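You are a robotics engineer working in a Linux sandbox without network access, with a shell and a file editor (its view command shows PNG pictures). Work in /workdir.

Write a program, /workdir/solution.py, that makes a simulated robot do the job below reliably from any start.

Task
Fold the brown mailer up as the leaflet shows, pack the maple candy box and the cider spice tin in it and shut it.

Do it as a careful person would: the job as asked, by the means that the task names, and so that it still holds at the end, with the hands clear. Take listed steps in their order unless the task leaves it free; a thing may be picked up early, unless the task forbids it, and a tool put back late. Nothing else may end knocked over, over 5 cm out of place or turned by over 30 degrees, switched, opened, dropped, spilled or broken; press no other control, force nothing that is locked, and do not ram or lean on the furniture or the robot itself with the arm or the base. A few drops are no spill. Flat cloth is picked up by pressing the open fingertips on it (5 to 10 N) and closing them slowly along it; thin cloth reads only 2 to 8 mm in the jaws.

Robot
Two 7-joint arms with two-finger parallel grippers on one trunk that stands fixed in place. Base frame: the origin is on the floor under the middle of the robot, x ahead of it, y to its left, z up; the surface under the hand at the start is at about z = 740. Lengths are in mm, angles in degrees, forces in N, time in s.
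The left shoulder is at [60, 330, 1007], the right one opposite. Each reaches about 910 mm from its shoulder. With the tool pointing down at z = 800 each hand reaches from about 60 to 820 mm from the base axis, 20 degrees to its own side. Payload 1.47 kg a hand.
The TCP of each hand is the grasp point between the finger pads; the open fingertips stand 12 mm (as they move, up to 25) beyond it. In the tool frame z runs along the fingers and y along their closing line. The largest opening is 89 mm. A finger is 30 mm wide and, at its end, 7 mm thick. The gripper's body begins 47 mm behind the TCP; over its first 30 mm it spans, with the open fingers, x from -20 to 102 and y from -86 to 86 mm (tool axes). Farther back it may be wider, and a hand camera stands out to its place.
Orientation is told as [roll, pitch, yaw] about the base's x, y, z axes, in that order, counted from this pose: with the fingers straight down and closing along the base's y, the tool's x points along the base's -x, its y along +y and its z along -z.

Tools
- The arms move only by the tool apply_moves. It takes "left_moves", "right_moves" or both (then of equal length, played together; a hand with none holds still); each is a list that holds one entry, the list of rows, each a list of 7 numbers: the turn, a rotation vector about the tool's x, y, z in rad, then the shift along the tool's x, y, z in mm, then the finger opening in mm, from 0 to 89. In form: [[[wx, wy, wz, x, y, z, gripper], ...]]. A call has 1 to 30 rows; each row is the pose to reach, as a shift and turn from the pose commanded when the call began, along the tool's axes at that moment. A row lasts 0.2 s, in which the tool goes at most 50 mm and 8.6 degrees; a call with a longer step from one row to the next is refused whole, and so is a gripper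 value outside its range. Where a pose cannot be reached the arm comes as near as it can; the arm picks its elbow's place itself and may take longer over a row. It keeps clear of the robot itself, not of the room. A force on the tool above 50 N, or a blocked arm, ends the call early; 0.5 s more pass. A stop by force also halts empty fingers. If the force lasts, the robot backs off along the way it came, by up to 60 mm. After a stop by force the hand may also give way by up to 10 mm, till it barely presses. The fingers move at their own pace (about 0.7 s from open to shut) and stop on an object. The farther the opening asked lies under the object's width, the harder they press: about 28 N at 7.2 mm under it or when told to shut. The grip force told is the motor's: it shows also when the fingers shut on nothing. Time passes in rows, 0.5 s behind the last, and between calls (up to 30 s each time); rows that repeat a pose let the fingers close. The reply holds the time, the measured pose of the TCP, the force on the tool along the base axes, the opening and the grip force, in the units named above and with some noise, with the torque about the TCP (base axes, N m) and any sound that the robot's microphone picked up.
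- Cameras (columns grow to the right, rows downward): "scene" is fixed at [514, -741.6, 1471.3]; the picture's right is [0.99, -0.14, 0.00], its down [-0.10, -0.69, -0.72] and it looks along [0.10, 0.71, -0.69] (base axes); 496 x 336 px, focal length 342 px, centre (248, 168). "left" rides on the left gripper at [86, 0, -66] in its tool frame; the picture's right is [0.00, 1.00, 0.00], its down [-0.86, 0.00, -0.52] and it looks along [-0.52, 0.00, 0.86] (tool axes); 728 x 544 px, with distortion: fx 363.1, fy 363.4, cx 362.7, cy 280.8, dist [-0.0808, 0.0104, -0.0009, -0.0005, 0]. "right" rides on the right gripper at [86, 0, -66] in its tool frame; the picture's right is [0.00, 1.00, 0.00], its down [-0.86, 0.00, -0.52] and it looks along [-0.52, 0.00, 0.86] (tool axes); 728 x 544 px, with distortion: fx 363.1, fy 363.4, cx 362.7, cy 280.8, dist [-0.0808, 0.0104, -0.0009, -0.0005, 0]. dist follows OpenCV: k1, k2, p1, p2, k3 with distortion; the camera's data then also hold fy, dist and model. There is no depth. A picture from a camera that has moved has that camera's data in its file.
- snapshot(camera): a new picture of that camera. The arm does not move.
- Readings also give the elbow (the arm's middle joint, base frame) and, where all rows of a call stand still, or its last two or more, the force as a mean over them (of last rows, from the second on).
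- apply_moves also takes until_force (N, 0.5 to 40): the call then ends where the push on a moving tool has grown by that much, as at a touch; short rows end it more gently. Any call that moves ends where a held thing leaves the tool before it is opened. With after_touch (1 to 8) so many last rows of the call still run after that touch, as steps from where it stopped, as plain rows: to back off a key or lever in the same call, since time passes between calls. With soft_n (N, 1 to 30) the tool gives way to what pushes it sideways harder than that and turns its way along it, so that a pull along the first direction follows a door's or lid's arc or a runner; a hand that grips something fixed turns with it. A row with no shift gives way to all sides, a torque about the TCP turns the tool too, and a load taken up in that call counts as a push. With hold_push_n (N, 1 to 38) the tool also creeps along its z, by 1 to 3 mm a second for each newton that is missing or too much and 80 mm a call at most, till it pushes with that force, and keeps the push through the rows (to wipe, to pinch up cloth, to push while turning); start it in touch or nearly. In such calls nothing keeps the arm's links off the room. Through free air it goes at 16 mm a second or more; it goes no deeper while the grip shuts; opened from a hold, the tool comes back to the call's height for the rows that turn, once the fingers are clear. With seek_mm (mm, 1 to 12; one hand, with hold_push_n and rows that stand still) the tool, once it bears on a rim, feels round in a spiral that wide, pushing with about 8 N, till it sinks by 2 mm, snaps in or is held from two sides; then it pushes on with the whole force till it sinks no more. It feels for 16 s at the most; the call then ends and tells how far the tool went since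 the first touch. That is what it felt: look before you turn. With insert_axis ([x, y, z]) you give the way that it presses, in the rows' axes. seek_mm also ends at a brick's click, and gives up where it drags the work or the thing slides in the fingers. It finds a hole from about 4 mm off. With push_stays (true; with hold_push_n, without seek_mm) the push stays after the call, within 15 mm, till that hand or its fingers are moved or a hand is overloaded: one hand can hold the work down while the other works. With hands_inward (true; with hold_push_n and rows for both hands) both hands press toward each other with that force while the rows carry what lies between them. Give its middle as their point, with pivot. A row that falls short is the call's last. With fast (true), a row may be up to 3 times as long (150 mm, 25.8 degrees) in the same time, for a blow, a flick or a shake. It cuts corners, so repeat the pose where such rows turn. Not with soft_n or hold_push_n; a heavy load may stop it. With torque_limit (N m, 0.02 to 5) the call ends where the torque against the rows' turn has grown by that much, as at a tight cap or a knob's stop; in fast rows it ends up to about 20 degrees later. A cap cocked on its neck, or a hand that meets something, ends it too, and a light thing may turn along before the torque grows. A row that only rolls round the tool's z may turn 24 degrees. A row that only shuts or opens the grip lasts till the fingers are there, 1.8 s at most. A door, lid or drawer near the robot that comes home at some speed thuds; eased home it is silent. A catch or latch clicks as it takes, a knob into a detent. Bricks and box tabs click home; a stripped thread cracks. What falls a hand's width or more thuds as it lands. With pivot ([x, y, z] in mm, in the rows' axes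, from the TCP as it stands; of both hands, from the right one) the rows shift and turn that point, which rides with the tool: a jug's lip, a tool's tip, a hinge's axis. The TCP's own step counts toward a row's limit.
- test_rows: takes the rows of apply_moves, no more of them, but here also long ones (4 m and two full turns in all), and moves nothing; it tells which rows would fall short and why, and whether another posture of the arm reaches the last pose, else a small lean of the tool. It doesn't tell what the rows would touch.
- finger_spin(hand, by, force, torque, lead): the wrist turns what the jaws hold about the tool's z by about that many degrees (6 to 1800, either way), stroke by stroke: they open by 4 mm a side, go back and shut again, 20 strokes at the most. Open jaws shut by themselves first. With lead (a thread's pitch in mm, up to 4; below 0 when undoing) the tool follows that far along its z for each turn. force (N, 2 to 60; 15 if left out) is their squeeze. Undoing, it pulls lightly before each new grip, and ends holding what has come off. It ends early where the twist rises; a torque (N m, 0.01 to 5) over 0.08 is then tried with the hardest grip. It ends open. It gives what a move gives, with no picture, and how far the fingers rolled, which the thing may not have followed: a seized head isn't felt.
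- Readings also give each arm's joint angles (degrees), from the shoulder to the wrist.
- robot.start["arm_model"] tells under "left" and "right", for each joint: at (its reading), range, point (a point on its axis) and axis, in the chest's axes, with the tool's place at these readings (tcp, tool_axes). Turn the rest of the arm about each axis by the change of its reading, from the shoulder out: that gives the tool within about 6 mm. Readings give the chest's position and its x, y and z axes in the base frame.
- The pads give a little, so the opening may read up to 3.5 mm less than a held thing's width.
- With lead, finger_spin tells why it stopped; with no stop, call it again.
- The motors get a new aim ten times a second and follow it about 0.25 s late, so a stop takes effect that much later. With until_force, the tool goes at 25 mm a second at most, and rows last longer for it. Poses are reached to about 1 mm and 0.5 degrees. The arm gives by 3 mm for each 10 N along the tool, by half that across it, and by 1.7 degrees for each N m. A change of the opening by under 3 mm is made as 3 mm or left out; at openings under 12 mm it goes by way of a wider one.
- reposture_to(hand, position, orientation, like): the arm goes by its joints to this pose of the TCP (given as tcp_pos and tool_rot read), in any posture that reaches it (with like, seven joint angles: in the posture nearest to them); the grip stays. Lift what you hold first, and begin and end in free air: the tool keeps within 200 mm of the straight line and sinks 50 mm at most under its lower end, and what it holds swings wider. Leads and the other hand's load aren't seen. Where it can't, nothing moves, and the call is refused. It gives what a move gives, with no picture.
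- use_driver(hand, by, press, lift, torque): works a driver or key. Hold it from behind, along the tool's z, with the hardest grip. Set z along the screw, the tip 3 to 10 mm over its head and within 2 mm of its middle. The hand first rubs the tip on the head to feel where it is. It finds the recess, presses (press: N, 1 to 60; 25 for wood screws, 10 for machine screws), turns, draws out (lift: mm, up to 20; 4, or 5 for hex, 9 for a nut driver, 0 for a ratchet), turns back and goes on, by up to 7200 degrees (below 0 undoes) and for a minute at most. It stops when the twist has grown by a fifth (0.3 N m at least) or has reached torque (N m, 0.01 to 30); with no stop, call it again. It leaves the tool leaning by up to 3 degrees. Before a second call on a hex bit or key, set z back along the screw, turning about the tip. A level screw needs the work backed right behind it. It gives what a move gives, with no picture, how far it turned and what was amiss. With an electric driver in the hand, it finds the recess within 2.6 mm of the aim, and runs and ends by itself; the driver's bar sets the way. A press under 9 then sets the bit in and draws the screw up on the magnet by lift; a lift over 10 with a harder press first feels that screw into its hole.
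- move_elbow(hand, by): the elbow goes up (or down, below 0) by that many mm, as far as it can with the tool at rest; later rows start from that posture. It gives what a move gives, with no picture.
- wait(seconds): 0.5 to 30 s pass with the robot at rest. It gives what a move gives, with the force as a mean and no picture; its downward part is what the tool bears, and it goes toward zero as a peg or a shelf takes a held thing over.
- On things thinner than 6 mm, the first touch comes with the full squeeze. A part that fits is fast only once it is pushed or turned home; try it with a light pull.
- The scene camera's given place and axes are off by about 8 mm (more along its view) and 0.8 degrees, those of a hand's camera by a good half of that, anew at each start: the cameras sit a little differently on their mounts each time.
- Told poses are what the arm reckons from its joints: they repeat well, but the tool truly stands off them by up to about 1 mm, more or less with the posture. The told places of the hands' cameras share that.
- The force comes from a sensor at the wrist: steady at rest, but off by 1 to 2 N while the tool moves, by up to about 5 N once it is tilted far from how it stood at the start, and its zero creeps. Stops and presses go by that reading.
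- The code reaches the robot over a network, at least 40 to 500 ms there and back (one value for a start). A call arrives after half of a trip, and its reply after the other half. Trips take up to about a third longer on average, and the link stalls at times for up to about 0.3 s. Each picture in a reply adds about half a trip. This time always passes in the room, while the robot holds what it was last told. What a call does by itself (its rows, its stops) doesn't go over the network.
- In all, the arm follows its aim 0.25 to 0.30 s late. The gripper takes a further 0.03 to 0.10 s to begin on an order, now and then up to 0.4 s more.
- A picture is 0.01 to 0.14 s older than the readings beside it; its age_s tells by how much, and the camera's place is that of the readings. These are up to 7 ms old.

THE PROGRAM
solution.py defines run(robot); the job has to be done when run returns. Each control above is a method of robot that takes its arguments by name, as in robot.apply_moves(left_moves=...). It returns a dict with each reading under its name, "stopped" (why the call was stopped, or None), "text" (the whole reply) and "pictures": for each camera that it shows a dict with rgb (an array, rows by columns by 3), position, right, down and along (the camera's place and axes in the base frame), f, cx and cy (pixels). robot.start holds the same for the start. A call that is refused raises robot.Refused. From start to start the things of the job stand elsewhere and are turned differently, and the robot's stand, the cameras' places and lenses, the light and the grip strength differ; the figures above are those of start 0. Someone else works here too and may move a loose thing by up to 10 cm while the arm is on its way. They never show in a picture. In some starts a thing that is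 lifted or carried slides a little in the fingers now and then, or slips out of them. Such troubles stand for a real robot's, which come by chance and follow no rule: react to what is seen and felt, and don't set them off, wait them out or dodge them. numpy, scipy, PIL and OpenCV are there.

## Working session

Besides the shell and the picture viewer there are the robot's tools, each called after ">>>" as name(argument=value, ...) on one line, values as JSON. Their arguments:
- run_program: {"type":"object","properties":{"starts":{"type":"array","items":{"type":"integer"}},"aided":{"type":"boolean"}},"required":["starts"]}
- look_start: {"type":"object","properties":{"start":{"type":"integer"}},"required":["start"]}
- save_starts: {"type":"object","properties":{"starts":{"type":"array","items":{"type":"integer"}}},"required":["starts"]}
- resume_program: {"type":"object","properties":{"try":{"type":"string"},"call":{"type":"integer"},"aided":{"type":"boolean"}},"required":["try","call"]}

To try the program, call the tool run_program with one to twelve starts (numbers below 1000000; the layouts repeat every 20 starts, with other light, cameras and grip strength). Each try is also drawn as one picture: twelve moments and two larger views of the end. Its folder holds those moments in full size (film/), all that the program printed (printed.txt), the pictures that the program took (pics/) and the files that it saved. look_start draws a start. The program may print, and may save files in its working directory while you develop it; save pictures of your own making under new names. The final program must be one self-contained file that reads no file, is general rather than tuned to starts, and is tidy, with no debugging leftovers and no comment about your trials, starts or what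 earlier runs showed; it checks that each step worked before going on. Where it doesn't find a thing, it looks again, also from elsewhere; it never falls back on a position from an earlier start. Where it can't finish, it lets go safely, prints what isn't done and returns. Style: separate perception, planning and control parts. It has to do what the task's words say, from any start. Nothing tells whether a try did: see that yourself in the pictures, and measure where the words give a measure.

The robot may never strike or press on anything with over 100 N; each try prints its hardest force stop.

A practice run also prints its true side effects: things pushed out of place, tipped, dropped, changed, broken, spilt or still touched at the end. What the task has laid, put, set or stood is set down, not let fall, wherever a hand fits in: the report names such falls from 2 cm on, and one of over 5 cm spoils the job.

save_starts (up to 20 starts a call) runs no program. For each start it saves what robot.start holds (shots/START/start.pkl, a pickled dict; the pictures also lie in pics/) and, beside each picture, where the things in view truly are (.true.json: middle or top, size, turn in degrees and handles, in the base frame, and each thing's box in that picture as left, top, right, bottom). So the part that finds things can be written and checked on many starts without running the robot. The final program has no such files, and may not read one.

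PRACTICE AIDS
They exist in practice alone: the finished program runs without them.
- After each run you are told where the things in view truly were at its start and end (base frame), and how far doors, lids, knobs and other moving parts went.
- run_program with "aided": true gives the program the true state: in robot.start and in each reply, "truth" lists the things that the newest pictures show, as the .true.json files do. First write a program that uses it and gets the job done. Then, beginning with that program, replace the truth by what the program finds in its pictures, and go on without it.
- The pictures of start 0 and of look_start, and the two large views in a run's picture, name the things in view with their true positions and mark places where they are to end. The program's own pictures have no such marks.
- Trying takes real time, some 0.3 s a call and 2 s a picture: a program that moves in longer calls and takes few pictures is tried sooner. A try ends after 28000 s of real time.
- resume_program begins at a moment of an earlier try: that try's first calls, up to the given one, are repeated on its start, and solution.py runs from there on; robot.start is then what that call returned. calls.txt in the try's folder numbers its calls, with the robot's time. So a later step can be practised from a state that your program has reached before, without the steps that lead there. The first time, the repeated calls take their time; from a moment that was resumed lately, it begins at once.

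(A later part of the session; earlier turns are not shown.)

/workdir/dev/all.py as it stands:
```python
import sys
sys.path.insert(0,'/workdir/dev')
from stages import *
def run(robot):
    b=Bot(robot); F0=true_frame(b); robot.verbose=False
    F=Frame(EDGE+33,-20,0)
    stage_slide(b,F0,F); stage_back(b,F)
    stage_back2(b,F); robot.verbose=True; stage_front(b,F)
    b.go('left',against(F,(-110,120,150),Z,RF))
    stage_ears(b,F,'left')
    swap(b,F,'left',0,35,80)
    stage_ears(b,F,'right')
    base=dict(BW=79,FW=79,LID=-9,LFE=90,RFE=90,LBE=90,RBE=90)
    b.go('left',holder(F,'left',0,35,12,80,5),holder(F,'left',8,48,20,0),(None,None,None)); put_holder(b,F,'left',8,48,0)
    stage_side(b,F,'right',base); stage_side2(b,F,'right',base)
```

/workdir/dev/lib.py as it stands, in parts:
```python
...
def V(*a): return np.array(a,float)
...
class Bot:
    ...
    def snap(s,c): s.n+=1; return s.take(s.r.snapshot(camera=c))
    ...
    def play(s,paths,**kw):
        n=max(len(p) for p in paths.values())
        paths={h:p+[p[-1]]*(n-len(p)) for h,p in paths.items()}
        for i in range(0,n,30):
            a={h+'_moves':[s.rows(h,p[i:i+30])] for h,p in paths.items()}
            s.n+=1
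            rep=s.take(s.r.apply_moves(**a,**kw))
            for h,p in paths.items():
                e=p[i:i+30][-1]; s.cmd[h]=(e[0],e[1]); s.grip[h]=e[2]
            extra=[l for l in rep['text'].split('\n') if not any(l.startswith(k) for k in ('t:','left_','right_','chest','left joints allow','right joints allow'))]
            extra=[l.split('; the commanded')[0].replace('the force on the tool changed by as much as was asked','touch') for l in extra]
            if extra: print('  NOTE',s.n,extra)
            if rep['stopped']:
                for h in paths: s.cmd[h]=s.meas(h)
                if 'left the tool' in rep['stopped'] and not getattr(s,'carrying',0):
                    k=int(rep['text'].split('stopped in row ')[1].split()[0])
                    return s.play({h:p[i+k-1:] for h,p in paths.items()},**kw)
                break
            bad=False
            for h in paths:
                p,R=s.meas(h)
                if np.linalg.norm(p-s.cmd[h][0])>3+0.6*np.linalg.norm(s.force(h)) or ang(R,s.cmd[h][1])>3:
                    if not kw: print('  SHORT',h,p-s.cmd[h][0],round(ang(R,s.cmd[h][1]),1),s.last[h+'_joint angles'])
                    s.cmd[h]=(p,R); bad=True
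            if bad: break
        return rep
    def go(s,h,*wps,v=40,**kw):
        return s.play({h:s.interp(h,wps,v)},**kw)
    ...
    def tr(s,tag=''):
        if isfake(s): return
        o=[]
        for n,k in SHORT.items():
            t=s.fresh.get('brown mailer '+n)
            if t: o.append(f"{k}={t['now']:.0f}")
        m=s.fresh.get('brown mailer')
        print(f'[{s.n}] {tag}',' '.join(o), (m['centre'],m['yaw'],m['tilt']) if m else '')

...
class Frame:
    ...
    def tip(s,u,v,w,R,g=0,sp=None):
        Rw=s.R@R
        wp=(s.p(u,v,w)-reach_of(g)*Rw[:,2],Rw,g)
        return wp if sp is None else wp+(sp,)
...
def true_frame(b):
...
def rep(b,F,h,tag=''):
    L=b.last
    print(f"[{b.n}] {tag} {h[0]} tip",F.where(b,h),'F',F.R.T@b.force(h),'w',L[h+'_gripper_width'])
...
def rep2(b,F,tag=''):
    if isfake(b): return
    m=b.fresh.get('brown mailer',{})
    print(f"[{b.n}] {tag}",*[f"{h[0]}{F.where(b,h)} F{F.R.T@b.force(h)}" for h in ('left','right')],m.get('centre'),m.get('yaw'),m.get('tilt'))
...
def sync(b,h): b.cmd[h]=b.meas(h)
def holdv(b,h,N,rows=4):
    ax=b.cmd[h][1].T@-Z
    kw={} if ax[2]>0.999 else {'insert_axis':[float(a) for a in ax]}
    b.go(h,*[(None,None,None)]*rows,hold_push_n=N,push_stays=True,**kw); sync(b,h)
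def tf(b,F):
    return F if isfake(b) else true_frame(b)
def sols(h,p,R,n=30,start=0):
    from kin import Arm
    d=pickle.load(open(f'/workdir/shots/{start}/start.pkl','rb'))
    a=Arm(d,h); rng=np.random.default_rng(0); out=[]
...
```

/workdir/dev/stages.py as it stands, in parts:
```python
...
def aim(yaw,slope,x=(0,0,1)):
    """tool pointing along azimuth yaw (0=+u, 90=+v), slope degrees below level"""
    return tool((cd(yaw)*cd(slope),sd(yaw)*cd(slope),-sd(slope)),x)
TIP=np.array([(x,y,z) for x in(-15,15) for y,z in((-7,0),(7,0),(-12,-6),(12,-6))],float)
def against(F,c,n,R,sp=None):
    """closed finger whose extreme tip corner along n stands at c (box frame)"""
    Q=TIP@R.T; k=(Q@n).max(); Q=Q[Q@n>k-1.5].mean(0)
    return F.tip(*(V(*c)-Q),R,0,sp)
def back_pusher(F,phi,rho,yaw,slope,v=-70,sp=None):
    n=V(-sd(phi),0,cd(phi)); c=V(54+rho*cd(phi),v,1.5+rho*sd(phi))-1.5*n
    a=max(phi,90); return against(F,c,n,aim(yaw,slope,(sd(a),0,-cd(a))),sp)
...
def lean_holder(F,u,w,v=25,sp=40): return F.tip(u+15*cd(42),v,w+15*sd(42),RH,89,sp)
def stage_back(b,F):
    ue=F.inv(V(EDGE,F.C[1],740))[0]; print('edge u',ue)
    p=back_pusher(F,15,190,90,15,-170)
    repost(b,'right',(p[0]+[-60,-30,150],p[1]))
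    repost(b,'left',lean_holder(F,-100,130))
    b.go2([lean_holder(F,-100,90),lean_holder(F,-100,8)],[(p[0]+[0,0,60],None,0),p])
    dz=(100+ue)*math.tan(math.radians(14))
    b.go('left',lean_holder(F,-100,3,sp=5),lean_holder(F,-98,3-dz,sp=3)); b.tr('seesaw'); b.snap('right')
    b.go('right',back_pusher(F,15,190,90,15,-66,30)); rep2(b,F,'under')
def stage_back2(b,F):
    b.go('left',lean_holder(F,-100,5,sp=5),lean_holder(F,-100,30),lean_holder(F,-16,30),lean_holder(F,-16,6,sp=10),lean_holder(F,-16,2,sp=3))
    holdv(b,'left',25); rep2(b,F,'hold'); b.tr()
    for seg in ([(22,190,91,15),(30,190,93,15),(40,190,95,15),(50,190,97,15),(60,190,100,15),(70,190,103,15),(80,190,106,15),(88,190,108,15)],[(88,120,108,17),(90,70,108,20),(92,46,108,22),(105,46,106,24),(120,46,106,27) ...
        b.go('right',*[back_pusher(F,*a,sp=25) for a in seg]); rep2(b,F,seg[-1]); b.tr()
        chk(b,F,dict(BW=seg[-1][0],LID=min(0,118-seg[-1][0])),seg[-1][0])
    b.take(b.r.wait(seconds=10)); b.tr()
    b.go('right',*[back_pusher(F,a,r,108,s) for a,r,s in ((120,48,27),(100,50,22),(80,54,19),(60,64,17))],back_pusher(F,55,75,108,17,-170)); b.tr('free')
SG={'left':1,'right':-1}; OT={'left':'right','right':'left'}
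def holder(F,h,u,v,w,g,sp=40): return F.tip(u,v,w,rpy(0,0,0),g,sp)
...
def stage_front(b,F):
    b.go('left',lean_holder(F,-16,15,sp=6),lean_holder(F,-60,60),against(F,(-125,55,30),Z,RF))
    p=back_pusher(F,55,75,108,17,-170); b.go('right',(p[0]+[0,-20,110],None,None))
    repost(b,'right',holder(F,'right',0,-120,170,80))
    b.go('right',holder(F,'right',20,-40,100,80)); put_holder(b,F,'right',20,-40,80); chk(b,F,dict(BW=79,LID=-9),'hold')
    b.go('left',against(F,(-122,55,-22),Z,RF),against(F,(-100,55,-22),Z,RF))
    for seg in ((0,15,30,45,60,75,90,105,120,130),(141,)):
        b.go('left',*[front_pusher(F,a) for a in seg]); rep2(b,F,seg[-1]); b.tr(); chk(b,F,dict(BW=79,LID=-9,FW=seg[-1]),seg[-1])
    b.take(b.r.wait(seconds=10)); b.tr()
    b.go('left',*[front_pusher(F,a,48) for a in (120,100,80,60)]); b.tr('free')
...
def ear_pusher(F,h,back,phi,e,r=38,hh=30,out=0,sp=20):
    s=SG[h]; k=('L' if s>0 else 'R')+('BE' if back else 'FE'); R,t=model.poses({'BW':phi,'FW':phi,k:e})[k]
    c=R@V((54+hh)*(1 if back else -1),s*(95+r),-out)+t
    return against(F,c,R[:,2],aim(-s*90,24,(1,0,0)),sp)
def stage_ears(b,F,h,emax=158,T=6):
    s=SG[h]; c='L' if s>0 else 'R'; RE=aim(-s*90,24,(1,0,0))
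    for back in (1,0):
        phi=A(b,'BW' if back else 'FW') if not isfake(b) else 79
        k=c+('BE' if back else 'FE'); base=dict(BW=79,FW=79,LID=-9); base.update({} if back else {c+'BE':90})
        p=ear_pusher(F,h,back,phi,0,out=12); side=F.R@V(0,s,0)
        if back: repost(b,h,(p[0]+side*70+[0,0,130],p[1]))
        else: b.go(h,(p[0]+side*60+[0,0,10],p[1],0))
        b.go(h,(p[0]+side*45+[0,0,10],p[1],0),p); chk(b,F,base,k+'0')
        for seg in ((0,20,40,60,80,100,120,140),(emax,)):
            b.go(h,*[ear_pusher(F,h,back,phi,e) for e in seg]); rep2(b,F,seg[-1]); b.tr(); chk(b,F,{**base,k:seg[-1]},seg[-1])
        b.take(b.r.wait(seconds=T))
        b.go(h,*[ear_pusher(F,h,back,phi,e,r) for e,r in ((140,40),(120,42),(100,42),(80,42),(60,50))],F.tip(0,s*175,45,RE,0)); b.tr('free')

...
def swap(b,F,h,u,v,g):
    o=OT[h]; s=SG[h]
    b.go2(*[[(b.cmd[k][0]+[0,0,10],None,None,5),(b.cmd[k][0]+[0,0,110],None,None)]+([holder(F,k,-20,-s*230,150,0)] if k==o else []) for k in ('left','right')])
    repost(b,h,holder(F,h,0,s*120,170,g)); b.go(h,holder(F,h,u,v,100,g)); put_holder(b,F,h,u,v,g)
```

View /workdir/runs/021_start0/film.png

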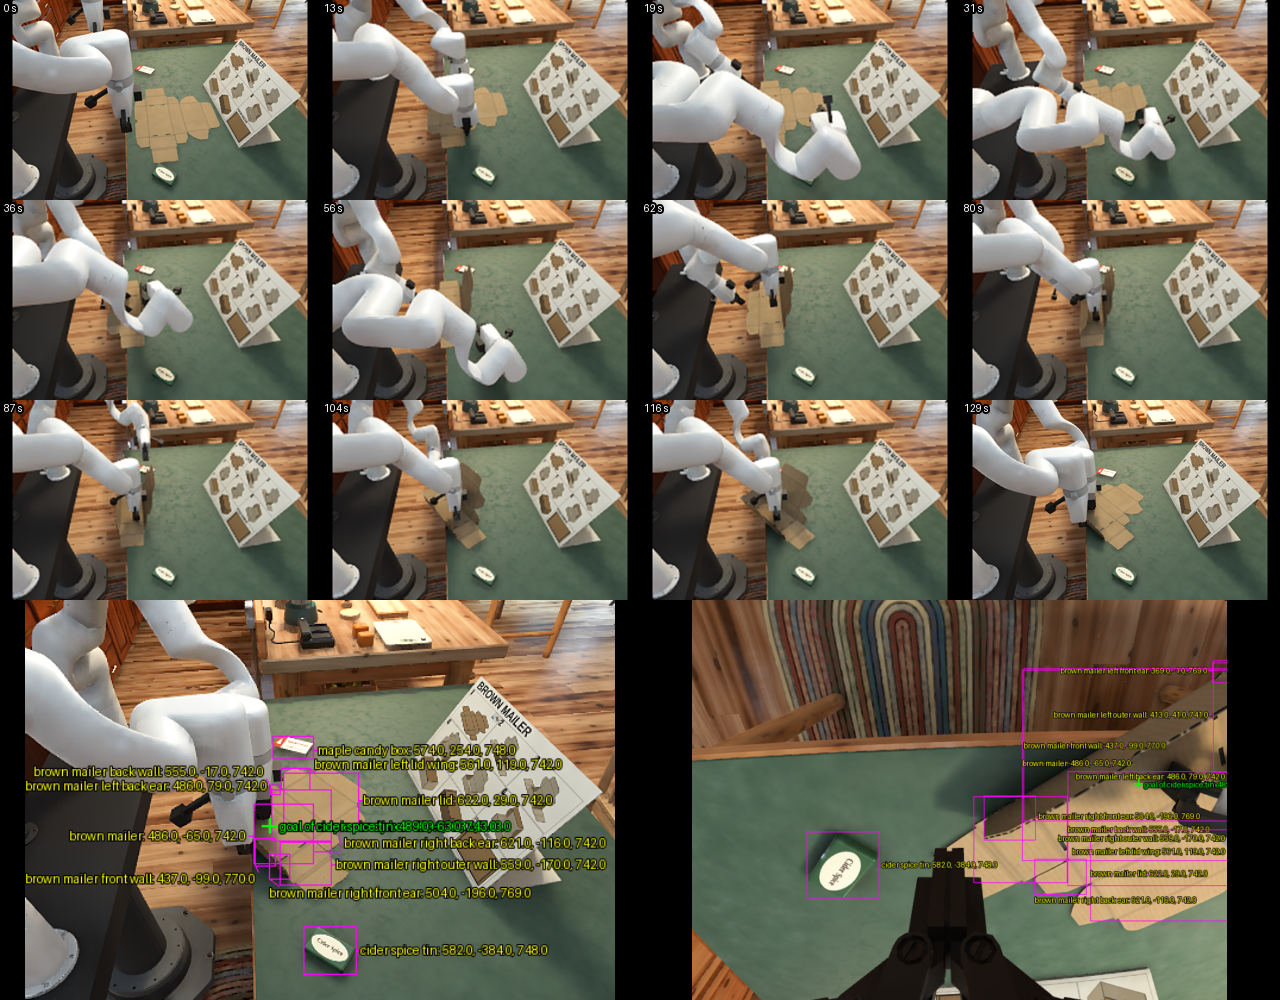

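```bash
cd /workdir
python3 - <<'E'
s=open('dev/lib.py').read()
i=s.index("def holdv"); j=s.index("def tf(")
s=s[:i]+'''def holdv(b,h,N,rows=4):
    r=V(60,330 if h=='left' else -330,0)-b.cmd[h][0]; r[2]=0; d=-Z+0.6*r/np.linalg.norm(r); d/=np.linalg.norm(d)
    ax=b.cmd[h][1].T@d
    b.go(h,*[(None,None,None)]*rows,hold_push_n=float(-N*d[2]),push_stays=True,insert_axis=[float(a) for a in ax]); sync(b,h)
    b.pushdir=getattr(b,'pushdir',{}); b.pushdir[h]=d
def release(b,h):
    d=getattr(b,'pushdir',{}).get(h,-Z); p=b.cmd[h][0]
    b.go(h,(p-d*9,None,None,4),(p-d*9+[0,0,14],None,None,7),fast=False); sync(b,h)
'''+s[j:]
open('dev/lib.py','w').write(s)
s=open('dev/stages.py').read()
s=s.replace("""    return against(F,c,R[:,2],aim(-s*90,24,(1,0,0)),sp)""","""    RE=aim(-s*90,27,(1,0,0)); n=R[:,2]*[1,1,0]; Q=TIP@RE.T; k=(Q@n).max(); Q=Q[Q@n>k-1.5].mean(0); Q[2]=0
    return F.tip(*(c-Q),RE,0,sp)""").replace("hh=30","hh=36").replace("r=38","r=36").replace("RE=aim(-s*90,24,(1,0,0))","RE=aim(-s*90,27,(1,0,0))")
s=s.replace("    o=OT[h]; s=SG[h]\n","    o=OT[h]; s=SG[h]; release(b,o)\n").replace("[[(b.cmd[k][0]+[0,0,10],None,None,5),","[[")
s=s.replace("b.go('left',lean_holder(F,-16,15,sp=6),lean_holder","release(b,'left'); b.go('left',lean_holder")
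s=s.replace("back_pusher(F,15,190,90,15,","back_pusher(F,15,190,90,25,").replace("(22,190,91,15),(30,190,93,15)","(22,190,91,22),(30,190,93,18)")
s=s.replace("(80,54,19),(60,64,17))],back_pusher(F,55,75,108,17,-170))","(80,54,21),(60,64,21))],back_pusher(F,55,75,108,21,-170))").replace("(92,46,108,22)","(92,46,108,23)")
open('dev/stages.py','w').write(s)
s=open('dev/all.py').read()
s=s.replace("b.go('left',holder(F,'left',0,35,12,80,5),","release(b,'left'); b.go('left',")
open('dev/all.py','w').write(s)
s=open('dev/lib.py').read()
s=s.replace("if extra: print('  NOTE',s.n,extra)","extra=[l for l in extra if not l.startswith('stops so far')]\n            if extra: print('  NOTE',s.n,extra)\n            if rep['stopped'] and 'limit' in rep['stopped']: raise SystemExit('force stop')")
s=s.replace("""if t: o.append(f"{k}={t['now']:.0f}")""","""if t and abs(t['now'])>0.5: o.append(f"{k}={t['now']:.0f}")""")
s=s.replace("""' '.join(o), (m['centre'],m['yaw'],m['tilt']) if m else '')""","""' '.join(o))""")
open('dev/lib.py','w').write(s)
E
python3 dev/fake.py 0 440 dev/all.py | cut -c1-170 | grep -A16 "repost left" | sed -n 1,17p
cat > solution.py <<'E'
import sys
sys.path.insert(0,'/workdir/dev')
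from stages import *
def run(robot):
    b=Bot(robot); F=true_frame(b)
    stage_ears(b,F,'left')
    swap(b,F,'left',0,35,80); rep2(b,F,'held'); F=tf(b,F)
    stage_ears(b,F,'right'); b.snap('scene'); b.snap('right')
E
```

```text
    #31 repost left [-9, 21, 1, 114, 65, 76, -44] err 0
    #32 t=89 n=7 l: J4m67 low26knuckle-1 q[-4,37,6,112,74,64,-56] 
      chk LBE0 r.pad-1/FL:-1 r.box/LID:3
    #33 t=91 n=9 l: J4m52 low28knuckle-1 q[0,29,10,126,83,57,-61] gap32bar1/knuckle1
      chk 140 l.pad1/LBE:1 r.pad-1/FL:-1 r.box/LID:3
    #34 t=92 n=1 l: J4m57 low31knuckle-1 q[1,31,11,124,83,57,-60] gap25bar1/knuckle1
      chk 158 l.pad1/LBE:1 r.pad-1/FL:-1 r.box/LID:3
    #35 t=101 n=8 l: J4m50 low34knuckle-1 q[-9,25,4,131,73,66,-64] gap29bar1/knuckle1
    #36 t=102 n=3 l: J4m34 low36knuckle-1 q[-11,15,2,147,73,66,-71] 
    #37 t=104 n=4 l: J4m33 low56cam q[-5,17,8,148,84,61,-73] 
      chk LFE0 r.pad-1/FL:-1 r.box/LID:3
    #38 t=106 n=9 l: J4m35 low33knuckle-1 q[0,24,11,134,87,57,-65] gap37pad1/knuckle1
      chk 140 l.pad1/LFE:1 l.cam/LW:5 r.pad-1/FL:-1 r.box/LID:3
    #39 t=107 n=1 l: J4m45 low31knuckle-1 q[1,24,12,136,89,56,-66] gap39pad1/knuckle1
      chk 158 l.pad1/LFE:1 l.cam/LW:3 r.pad-1/FL:-1 r.box/LID:3
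    #40 t=116 n=8 l: J4m43 low34knuckle-1 q[-9,25,4,131,73,66,-64] gap33pad1/knuckle1
    #41 t=118 n=5 r: J7m28 low5pad-1 q[29,25,3,118,-2,37,-147] 
```

>>> resume_program(try="021_start0", call=33, aided=true)

```text
start 0: the program ran to its end; ended at 163 s after 32 calls; force stops 0; side effects: gift box is still touched; picture: runs/022_start0/film.png
truly, at the start (base frame, mm): brown mailer middle [600.0, -109.0, 741.0], turned -91.0 degrees; maple candy box middle [568.0, 284.0, 748.0], turned -34.0 degrees; brown mailer inside top [604.0, -109.0, 743.0], turned -91.0 degrees; cider spice tin middle [582.0, -384.0, 748.0], turned -41.0 degrees; brown mailer right front ear middle [516.0, -226.0, 741.0], turned to -0.0 degrees (shut 90.0, open 0.0); brown mailer right inner wall middle [597.0, -302.0, 741.0], turned to 0.0 degrees (shut 90.0, open 0.0); brown mailer right wall top middle [597.0, -270.0, 741.0], turned to 0.0 degrees (shut 90.0, open 0.0); brown mailer right outer wall middle [598.0, -237.0, 741.0], turned to -0.0 degrees (shut 90.0, open 0.0); brown mailer front wall middle [517.0, -108.0, 741.0], turned to 0.0 degrees (shut 90.0, open 0.0); brown mailer right back ear middle [680.0, -229.0, 741.0], turned to 0.0 degrees (shut 90.0, open 0.0); brown mailer back wall middle [684.0, -111.0, 741.0], turned to -0.0 degrees (shut 90.0, open 0.0); brown mailer left front ear middle [520.0, 11.0, 741.0], turned to -0.0 degrees (shut 90.0, open 0.0); brown mailer right lid wing middle [764.0, -221.0, 741.0], turned to 0.0 degrees (shut 90.0, open 0.0); brown mailer left inner wall middle [604.0, 84.0, 741.0], turned to 0.0 degrees (shut 90.0, open 0.0); brown mailer left wall top middle [603.0, 52.0, 741.0], turned to 0.0 degrees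 (shut 90.0, open 0.0); brown mailer left outer wall middle [603.0, 19.0, 741.0], turned to -0.0 degrees (shut 90.0, open 0.0)
truly, at the end (base frame, mm): brown mailer middle [472.0, -18.0, 741.0], turned -92.0 degrees; maple candy box middle [568.0, 284.0, 748.0], turned -34.0 degrees; brown mailer inside top [476.0, -18.0, 743.0], turned -92.0 degrees; cider spice tin middle [582.0, -384.0, 748.0], turned -41.0 degrees; brown mailer right inner wall middle [466.0, -211.0, 742.0], turned to 0.0 degrees (shut 90.0, open 0.0); brown mailer right wall top middle [467.0, -179.0, 742.0], turned to 0.0 degrees (shut 90.0, open 0.0); brown mailer back wall middle [539.0, -20.0, 768.0], turned to 63.4 degrees (shut 90.0, open 0.0); brown mailer left back ear middle [521.0, 77.0, 777.0], turned to 87.0 degrees (shut 90.0, open 0.0); brown mailer left front ear middle [434.0, 79.0, 776.0], turned to 88.2 degrees (shut 90.0, open 0.0); brown mailer front wall middle [408.0, -16.0, 769.0], turned to 69.5 degrees (shut 90.0, open 0.0); brown mailer right outer wall middle [468.0, -146.0, 742.0], turned to 0.0 degrees (shut 90.0, open 0.0); brown mailer left outer wall middle [476.0, 110.0, 741.0], turned to 0.0 degrees (shut 90.0, open 0.0); brown mailer right front ear middle [427.0, -110.0, 776.0], turned to 93.3 degrees (shut 90.0, open 0.0); brown mailer right back ear middle [514.0, -114.0, 777.0], turned to 90.0 degrees (shut 90.0, open 0.0); brown mailer left wall top middle [477.0, 143.0, 742.0], turned to 0.0 degrees (shut 90.0, open 0.0); brown mailer lid middle [576.0, -22.0, 841.0], turned to -0.5 degrees (shut 90.0, open 0.0)
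truly, parts that move: brown mailer right front ear turns from 90 (shut) to 0 (open) degrees: -0 at the start, -0 to 158.7 on the way, 93.3 at the end; brown mailer right inner wall turns from 90 (shut) to 0 (open) degrees: 0 at the start, 0 to 0 on the way, 0 at the end; brown mailer right wall top turns from 90 (shut) to 0 (open) degrees: 0 at the start, 0 to 0 on the way, 0 at the end; brown mailer right outer wall turns from 90 (shut) to 0 (open) degrees: -0 at the start, -0 to -0 on the way, 0 at the end; brown mailer front wall turns from 90 (shut) to 0 (open) degrees: 0 at the start, -1.2 to 133.9 on the way, 69.5 at the end; brown mailer right back ear turns from 90 (shut) to 0 (open) degrees: 0 at the start, 0 to 154.7 on the way, 90 at the end; brown mailer back wall turns from 90 (shut) to 0 (open) degrees: -0 at the start, -0.3 to 132 on the way, 63.4 at the end; brown mailer left front ear turns from 90 (shut) to 0 (open) degrees: -0 at the start, -0 to 151.8 on the way, 88.2 at the end
frame [475. -18.] -1.8
[3] 140 l[25.9 71.3 43. ] F[0.4 1.3 0.1] r[ 22.5 -39.7   3. ] F[-3.4 -2.7 25.1] [475.0, -18.0, 741.0] -92.0 0
[3]  FW=79 BW=71 LBE=136 LID=-1
[4] 158 l[33.8 63.9 40.1] F[-0.4  0.8  0.3] r[ 22.5 -39.6   3. ] F[-3.2 -2.6 25.2] [475.0, -18.0, 741.0] -92.0 0
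[4]  FW=79 BW=68 LBE=151 LID=-1
[5] free FW=79 BW=67 LBE=88 LID=-1
[8] 140 l[-22.3  72.3  41.8] F[0.1 0.8 0.5] r[ 22.6 -39.6   3.1] F[-2.8 -2.5 24.8] [475.0, -18.0, 741.0] -92.0 0
[8]  FW=77 BW=67 LFE=137 LBE=88 LID=-1
[9] 158 l[-31.3  64.9  39.5] F[0.6 1.3 0.6] r[ 22.6 -39.6   3. ] F[-2.9 -2.6 24.9] [475.0, -18.0, 741.0] -92.0 0
[9]  FW=72 BW=67 LFE=152 LBE=88 LID=-1
[10] free FW=71 BW=67 LFE=89 LBE=88 LID=-1
[16] held l[ 0.7 36.   2.8] F[ 2.3  0.2 19.9] r[ -19.8 -228.5  151.1] F[-0.1  0.1  0.2] [472.0, -18.0, 741.0] -92.0 0
frame [472. -18.] -1.8
[19] 140 l[ 3.6 35.7  2.7] F[ 2.6  0.2 22.9] r[ 29.4 -70.8  45. ] F[-0.7 -0.7  0.6] [472.0, -18.0, 741.0] -92.0 0
[19]  FW=71 BW=71 LFE=89 LBE=87 RBE=139
[20] 158 l[ 3.6 35.7  2.7] F[ 2.5  0.3 22.9] r[ 38.9 -63.3  41.3] F[-0.9 -0.5  0.4] [472.0, -18.0, 741.0] -92.0 0
[20]  FW=71 BW=64 LFE=89 LBE=87 RBE=155
[21] free FW=71 BW=63 LFE=89 LBE=87 RBE=90
[24] 140 l[ 3.5 35.7  2.7] F[ 2.8  0.1 22.7] r[-28.4 -71.   44.5] F[-0.2 -0.5  0.9] [472.0, -18.0, 741.0] -92.0 0
[24]  FW=74 BW=63 LFE=88 RFE=142 LBE=87 RBE=90
[25] 158 l[ 3.5 35.6  2.7] F[ 2.6  0.3 22.9] r[-37.7 -64.   41. ] F[ 0.1 -0.6  0.7] [472.0, -18.0, 741.0] -92.0 0
[25]  FW=70 BW=63 LFE=88 RFE=159 LBE=87 RBE=90
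[26] free FW=70 BW=63 LFE=88 RFE=93 LBE=87 RBE=90
```

```bash
cd /workdir && ls && cat dev/lib.py && cat solution.py
```

```text
dev
pics
runs
shots
solution.py
start0
import numpy as np, math, json, pickle, time
from scipy.spatial.transform import Rotation as Rot
np.set_printoptions(precision=1,suppress=True,linewidth=200)
R0=np.diag([-1.,1.,-1.])
def rpy(r=0,p=0,y=0): return Rot.from_euler('xyz',[r,p,y],degrees=True).as_matrix()@R0
def to_rpy(R): return Rot.from_matrix(R@R0.T).as_euler('xyz',degrees=True)
def rot(axis,deg):
    a=np.array(axis,float); return Rot.from_rotvec(a/np.linalg.norm(a)*math.radians(deg)).as_matrix()
def V(*a): return np.array(a,float)
X,Y,Z=np.eye(3)
def ang(Ra,Rb): return math.degrees(np.linalg.norm(Rot.from_matrix(Ra.T@Rb).as_rotvec()))
SHORT={'front wall':'FW','back wall':'BW','left front ear':'LFE','right front ear':'RFE','left back ear':'LBE','right back ear':'RBE','left outer wall':'LO','left wall top':'LT','left inner wall':'LI','right outer wall':'RO','right wall top':'RT','right inner wall':'RI','lid':'LID','left lid wing':'LW','right lid wing':'RW','tuck flap':'TF'}
class Bot:
    def __init__(s,robot):
        s.r=robot; s.last=robot.start; s.cmd={}; s.grip={}; s.truth={}; s.fresh={}; s.n=0
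        s.take(robot.start)
        for h in ('left','right'):
            s.cmd[h]=s.meas(h); s.grip[h]=min(89,max(0,s.last[h+'_gripper_width']))
    def take(s,rep):
        if 'left_tcp_pos' in rep: s.last=rep
        tr=rep.get('truth')
        if tr:
            s.fresh={t['name']:t for t in tr}
            s.truth.update(s.fresh)
        return rep
    def meas(s,h): return V(*s.last[h+'_tcp_pos']), rpy(*s.last[h+'_tool_rot'])
    def force(s,h): return V(*s.last[h+'_force'])
    def snap(s,c): s.n+=1; return s.take(s.r.snapshot(camera=c))
    def interp(s,h,wps,v=40,w=7.5):
        p,R=s.cmd[h]; g=s.grip[h]; out=[]
        for wp in wps:
            p1=p if wp[0] is None else V(*wp[0]); R1=R if wp[1] is None else wp[1]; g1=g if wp[2] is None else wp[2]
            vv=wp[3] if len(wp)>3 else v
            rv=Rot.from_matrix(R.T@R1).as_rotvec()
            n=max(1,math.ceil(np.linalg.norm(p1-p)/vv-1e-6),math.ceil(math.degrees(np.linalg.norm(rv))/w-1e-6))
            for i in range(1,n+1):
                out.append((p+(p1-p)*i/n,R@Rot.from_rotvec(rv*i/n).as_matrix(),g+(g1-g)*i/n))
            p,R,g=p1,R1,g1
        return out
    def rows(s,h,path):
        p0,R0_=s.cmd[h]
        return [[*map(float,Rot.from_matrix(R0_.T@R).as_rotvec()),*map(float,R0_.T@(p-p0)),float(g)] for p,R,g in path]
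    def play(s,paths,**kw):
        n=max(len(p) for p in paths.values())
        paths={h:p+[p[-1]]*(n-len(p)) for h,p in paths.items()}
        for i in range(0,n,30):
            a={h+'_moves':[s.rows(h,p[i:i+30])] for h,p in paths.items()}
            s.n+=1
            rep=s.take(s.r.apply_moves(**a,**kw))
            for h,p in paths.items():
                e=p[i:i+30][-1]; s.cmd[h]=(e[0],e[1]); s.grip[h]=e[2]
            extra=[l for l in rep['text'].split('\n') if not any(l.startswith(k) for k in ('t:','left_','right_','chest','left joints allow','right joints allow'))]
            extra=[l.split('; the commanded')[0].replace('the force on the tool changed by as much as was asked','touch') for l in extra]
            extra=[l for l in extra if not l.startswith('stops so far')]
            if extra: print('  NOTE',s.n,extra)
            if rep['stopped'] and 'limit' in rep['stopped']: raise SystemExit('force stop')
            if rep['stopped']:
                for h in paths: s.cmd[h]=s.meas(h)
                if 'left the tool' in rep['stopped'] and not getattr(s,'carrying',0):
                    k=int(rep['text'].split('stopped in row ')[1].split()[0])
                    return s.play({h:p[i+k-1:] for h,p in paths.items()},**kw)
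                break
            bad=False
            for h in paths:
                p,R=s.meas(h)
                if np.linalg.norm(p-s.cmd[h][0])>3+0.6*np.linalg.norm(s.force(h)) or ang(R,s.cmd[h][1])>3:
                    if not kw: print('  SHORT',h,p-s.cmd[h][0],round(ang(R,s.cmd[h][1]),1),s.last[h+'_joint angles'])
                    s.cmd[h]=(p,R); bad=True
            if bad: break
        return rep
    def go(s,h,*wps,v=40,**kw):
        return s.play({h:s.interp(h,wps,v)},**kw)
    def go2(s,l,r,v=40,**kw):
        return s.play({'left':s.interp('left',l,v),'right':s.interp('right',r,v)},**kw)
    def repost(s,h,p,R,like=None):
        s.n+=1
        kw={} if like is None else {'like':[float(a) for a in like]}
        rep=s.take(s.r.reposture_to(hand=h,position=[float(a) for a in p],orientation=[float(a) for a in to_rpy(R)],**kw))
        s.cmd[h]=s.meas(h); return rep
    def st(s,h,tag=''):
        L=s.last; p,R=s.meas(h)
        print(f"[{s.n}] {tag} t={L['t']:.1f} {h[0]}",L[h+'_tcp_pos'],'err',np.round(p-s.cmd[h][0],1),'rot',L[h+'_tool_rot'],'F',L[h+'_force'],'w',L[h+'_gripper_width'],'J',[round(a) for a in L[h+'_joint angles']])
    def tr(s,tag=''):
        if isfake(s): return
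        o=[]
        for n,k in SHORT.items():
            t=s.fresh.get('brown mailer '+n)
            if t and abs(t['now'])>0.5: o.append(f"{k}={t['now']:.0f}")
        m=s.fresh.get('brown mailer')
        print(f'[{s.n}] {tag}',' '.join(o))

def reach_of(g): return float(np.interp(g,[0,15,30,45,60,75,89],[23.8,24.3,24.1,22.8,20.4,16.6,11.5]))
class Frame:
    """box frame: u to the back, v to the left, w up from the table top"""
    def __init__(s,x,y,yaw,z=740.): s.C=V(x,y,z); s.yaw=yaw; s.R=rot(Z,yaw)
    def p(s,u,v,w): return s.C+s.R@V(u,v,w)
    def inv(s,p): return s.R.T@(np.array(p)-s.C)
    def tip(s,u,v,w,R,g=0,sp=None):
        Rw=s.R@R
        wp=(s.p(u,v,w)-reach_of(g)*Rw[:,2],Rw,g)
        return wp if sp is None else wp+(sp,)
    def where(s,b,h):
        p,R=b.meas(h); return s.inv(p+reach_of(b.grip[h])*R[:,2])
def true_frame(b):
    T=b.fresh; m=T['brown mailer']; yaw=m['yaw']+90
    A=[];B=[]
    for n,uv in {'front wall':(-54,0),'back wall':(54,0),'left outer wall':(0,98),'right outer wall':(0,-98)}.items():
        t=T.get('brown mailer '+n)
        if t: A.append(uv); B.append(t['pivot'][:2])
    A.append((0,0)); B.append(m['centre'][:2])
    A=np.array(A,float);B=np.array(B,float)
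    if len(A)>=4:
        a=A-A.mean(0); c=B-B.mean(0); y2=math.degrees(math.atan2((a[:,0]*c[:,1]-a[:,1]*c[:,0]).sum(),(a*c).sum()))
        yaw=float(np.clip(y2,yaw-.5,yaw+.5))
    C=B.mean(0)-(rot(Z,yaw)[:2,:2]@A.mean(0))
    print('frame',C,round(yaw,1))
    return Frame(C[0],C[1],yaw)
def rep(b,F,h,tag=''):
    L=b.last
    print(f"[{b.n}] {tag} {h[0]} tip",F.where(b,h),'F',F.R.T@b.force(h),'w',L[h+'_gripper_width'])
def up(b,h,dz,v=40): return b.go(h,(b.cmd[h][0]+[0,0,dz],None,None),v=v)
def shift(b,h,d,v=40,**kw): return b.go(h,(b.cmd[h][0]+d,None,None),v=v,**kw)
def press(b,h,N,d=-Z,k=0.4,tol=1.5,maxstep=5):
    for i in range(8):
        f=-b.force(h)@d
        if abs(f-N)<tol: break
        shift(b,h,d*float(np.clip((N-f)*k,-maxstep,maxstep)),v=3)
    return -b.force(h)@d
def A(b,k):
    for n,s in SHORT.items():
        if s==k:
            t=b.fresh.get('brown mailer '+n); return None if t is None else t['now']
def hold(b,h,N,rows=3):
    r=b.go(h,*[(None,None,None)]*rows,hold_push_n=N,push_stays=True)
    b.cmd[h]=b.meas(h); return r
def rep2(b,F,tag=''):
    if isfake(b): return
    m=b.fresh.get('brown mailer',{})
    print(f"[{b.n}] {tag}",*[f"{h[0]}{F.where(b,h)} F{F.R.T@b.force(h)}" for h in ('left','right')],m.get('centre'),m.get('yaw'),m.get('tilt'))
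def drag(b,h,F0,F1,uv,R,N=8):
    b.go(h,F0.tip(*uv,100,R,89),F0.tip(*uv,15,R,89))
    b.go(h,F0.tip(*uv,-5,R,89,3),until_force=3)
    w=F0.where(b,h)[2]
    b.go(h,(None,None,None),(None,None,None),hold_push_n=N); b.cmd[h]=b.meas(h)
    b.go(h,F1.tip(*uv,w,R,89,12),hold_push_n=N); b.cmd[h]=b.meas(h)
    up(b,h,30,v=10)
def tool(z,x):
    z=V(*z); z/=np.linalg.norm(z); x=V(*x); x=x-z*(x@z); x/=np.linalg.norm(x); return np.column_stack([x,np.cross(z,x),z])
def sd(a): return math.sin(math.radians(a))
def cd(a): return math.cos(math.radians(a))
def isfake(b): return 'fake' in vars(b.r)
def sync(b,h): b.cmd[h]=b.meas(h)
def holdv(b,h,N,rows=4):
    r=V(60,330 if h=='left' else -330,0)-b.cmd[h][0]; r[2]=0; d=-Z+0.6*r/np.linalg.norm(r); d/=np.linalg.norm(d)
    ax=b.cmd[h][1].T@d
    b.go(h,*[(None,None,None)]*rows,hold_push_n=float(-N*d[2]),push_stays=True,insert_axis=[float(a) for a in ax]); sync(b,h)
    b.pushdir=getattr(b,'pushdir',{}); b.pushdir[h]=d
def release(b,h):
    d=getattr(b,'pushdir',{}).get(h,-Z); p=b.cmd[h][0]
    b.go(h,(p-d*9,None,None,4),(p-d*9+[0,0,14],None,None,7),fast=False); sync(b,h)
def tf(b,F):
    return F if isfake(b) else true_frame(b)
def sols(h,p,R,n=30,start=0):
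    from kin import Arm
    d=pickle.load(open(f'/workdir/shots/{start}/start.pkl','rb'))
    a=Arm(d,h); rng=np.random.default_rng(0); out=[]
    for k in range(n):
        q=a.q0+rng.normal(0,50,7); q=np.clip(q,a.lim[:,0]+5,a.lim[:,1]-5)
        q,ep,er=a.ik(p,R,q,it=80)
        if ep<1 and er<.5:
            m=np.minimum(q-a.lim[:,0],a.lim[:,1]-q).min(); e=a.fk(q)[2][3]
            out.append((round(e[2]),round(m),q.round().astype(int).tolist()))
    return sorted(out,reverse=True)[:3]
def chk(b,F,ang,tag='',**k):
    if isfake(b): b.r.check(F,ang,tag,**k)
def natural(b,h,p,R,ref=None):
    from kin import Arm
    a=Arm(b.r.start,h); best=None
    az=math.degrees(math.atan2(p[1]-a.pt[0][1],p[0]-a.pt[0][0]))*a.ax[0][2]
    for j5,j6,j7 in ((0,70,-120),(0,70,0),(0,70,120),(80,80,-90),(-80,80,90),(80,80,90),(-80,80,-90)):
        q0=V(az,10,0,110,j5,j6,j7) if ref is None else V(*ref)
        q,ep,er=a.ik(p,R,q0,it=80,qref=q0)
        if ep<1 and er<.5:
            c=abs(q[2])+0.3*abs(q[4])+0.2*abs(q[6])+2*max(0,25-np.minimum(q-a.lim[:,0],a.lim[:,1]-q).min())
            if best is None or c<best[0]: best=(c,q)
    return best[1]
def repost(b,h,wp,ref=None):
    return b.repost(h,wp[0],wp[1],natural(b,h,wp[0],wp[1],ref))
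import sys
sys.path.insert(0,'/workdir/dev')
from stages import *
def run(robot):
    b=Bot(robot); F=true_frame(b)
    stage_ears(b,F,'left')
    swap(b,F,'left',0,35,80); rep2(b,F,'held'); F=tf(b,F)
    stage_ears(b,F,'right'); b.snap('scene'); b.snap('right')
```

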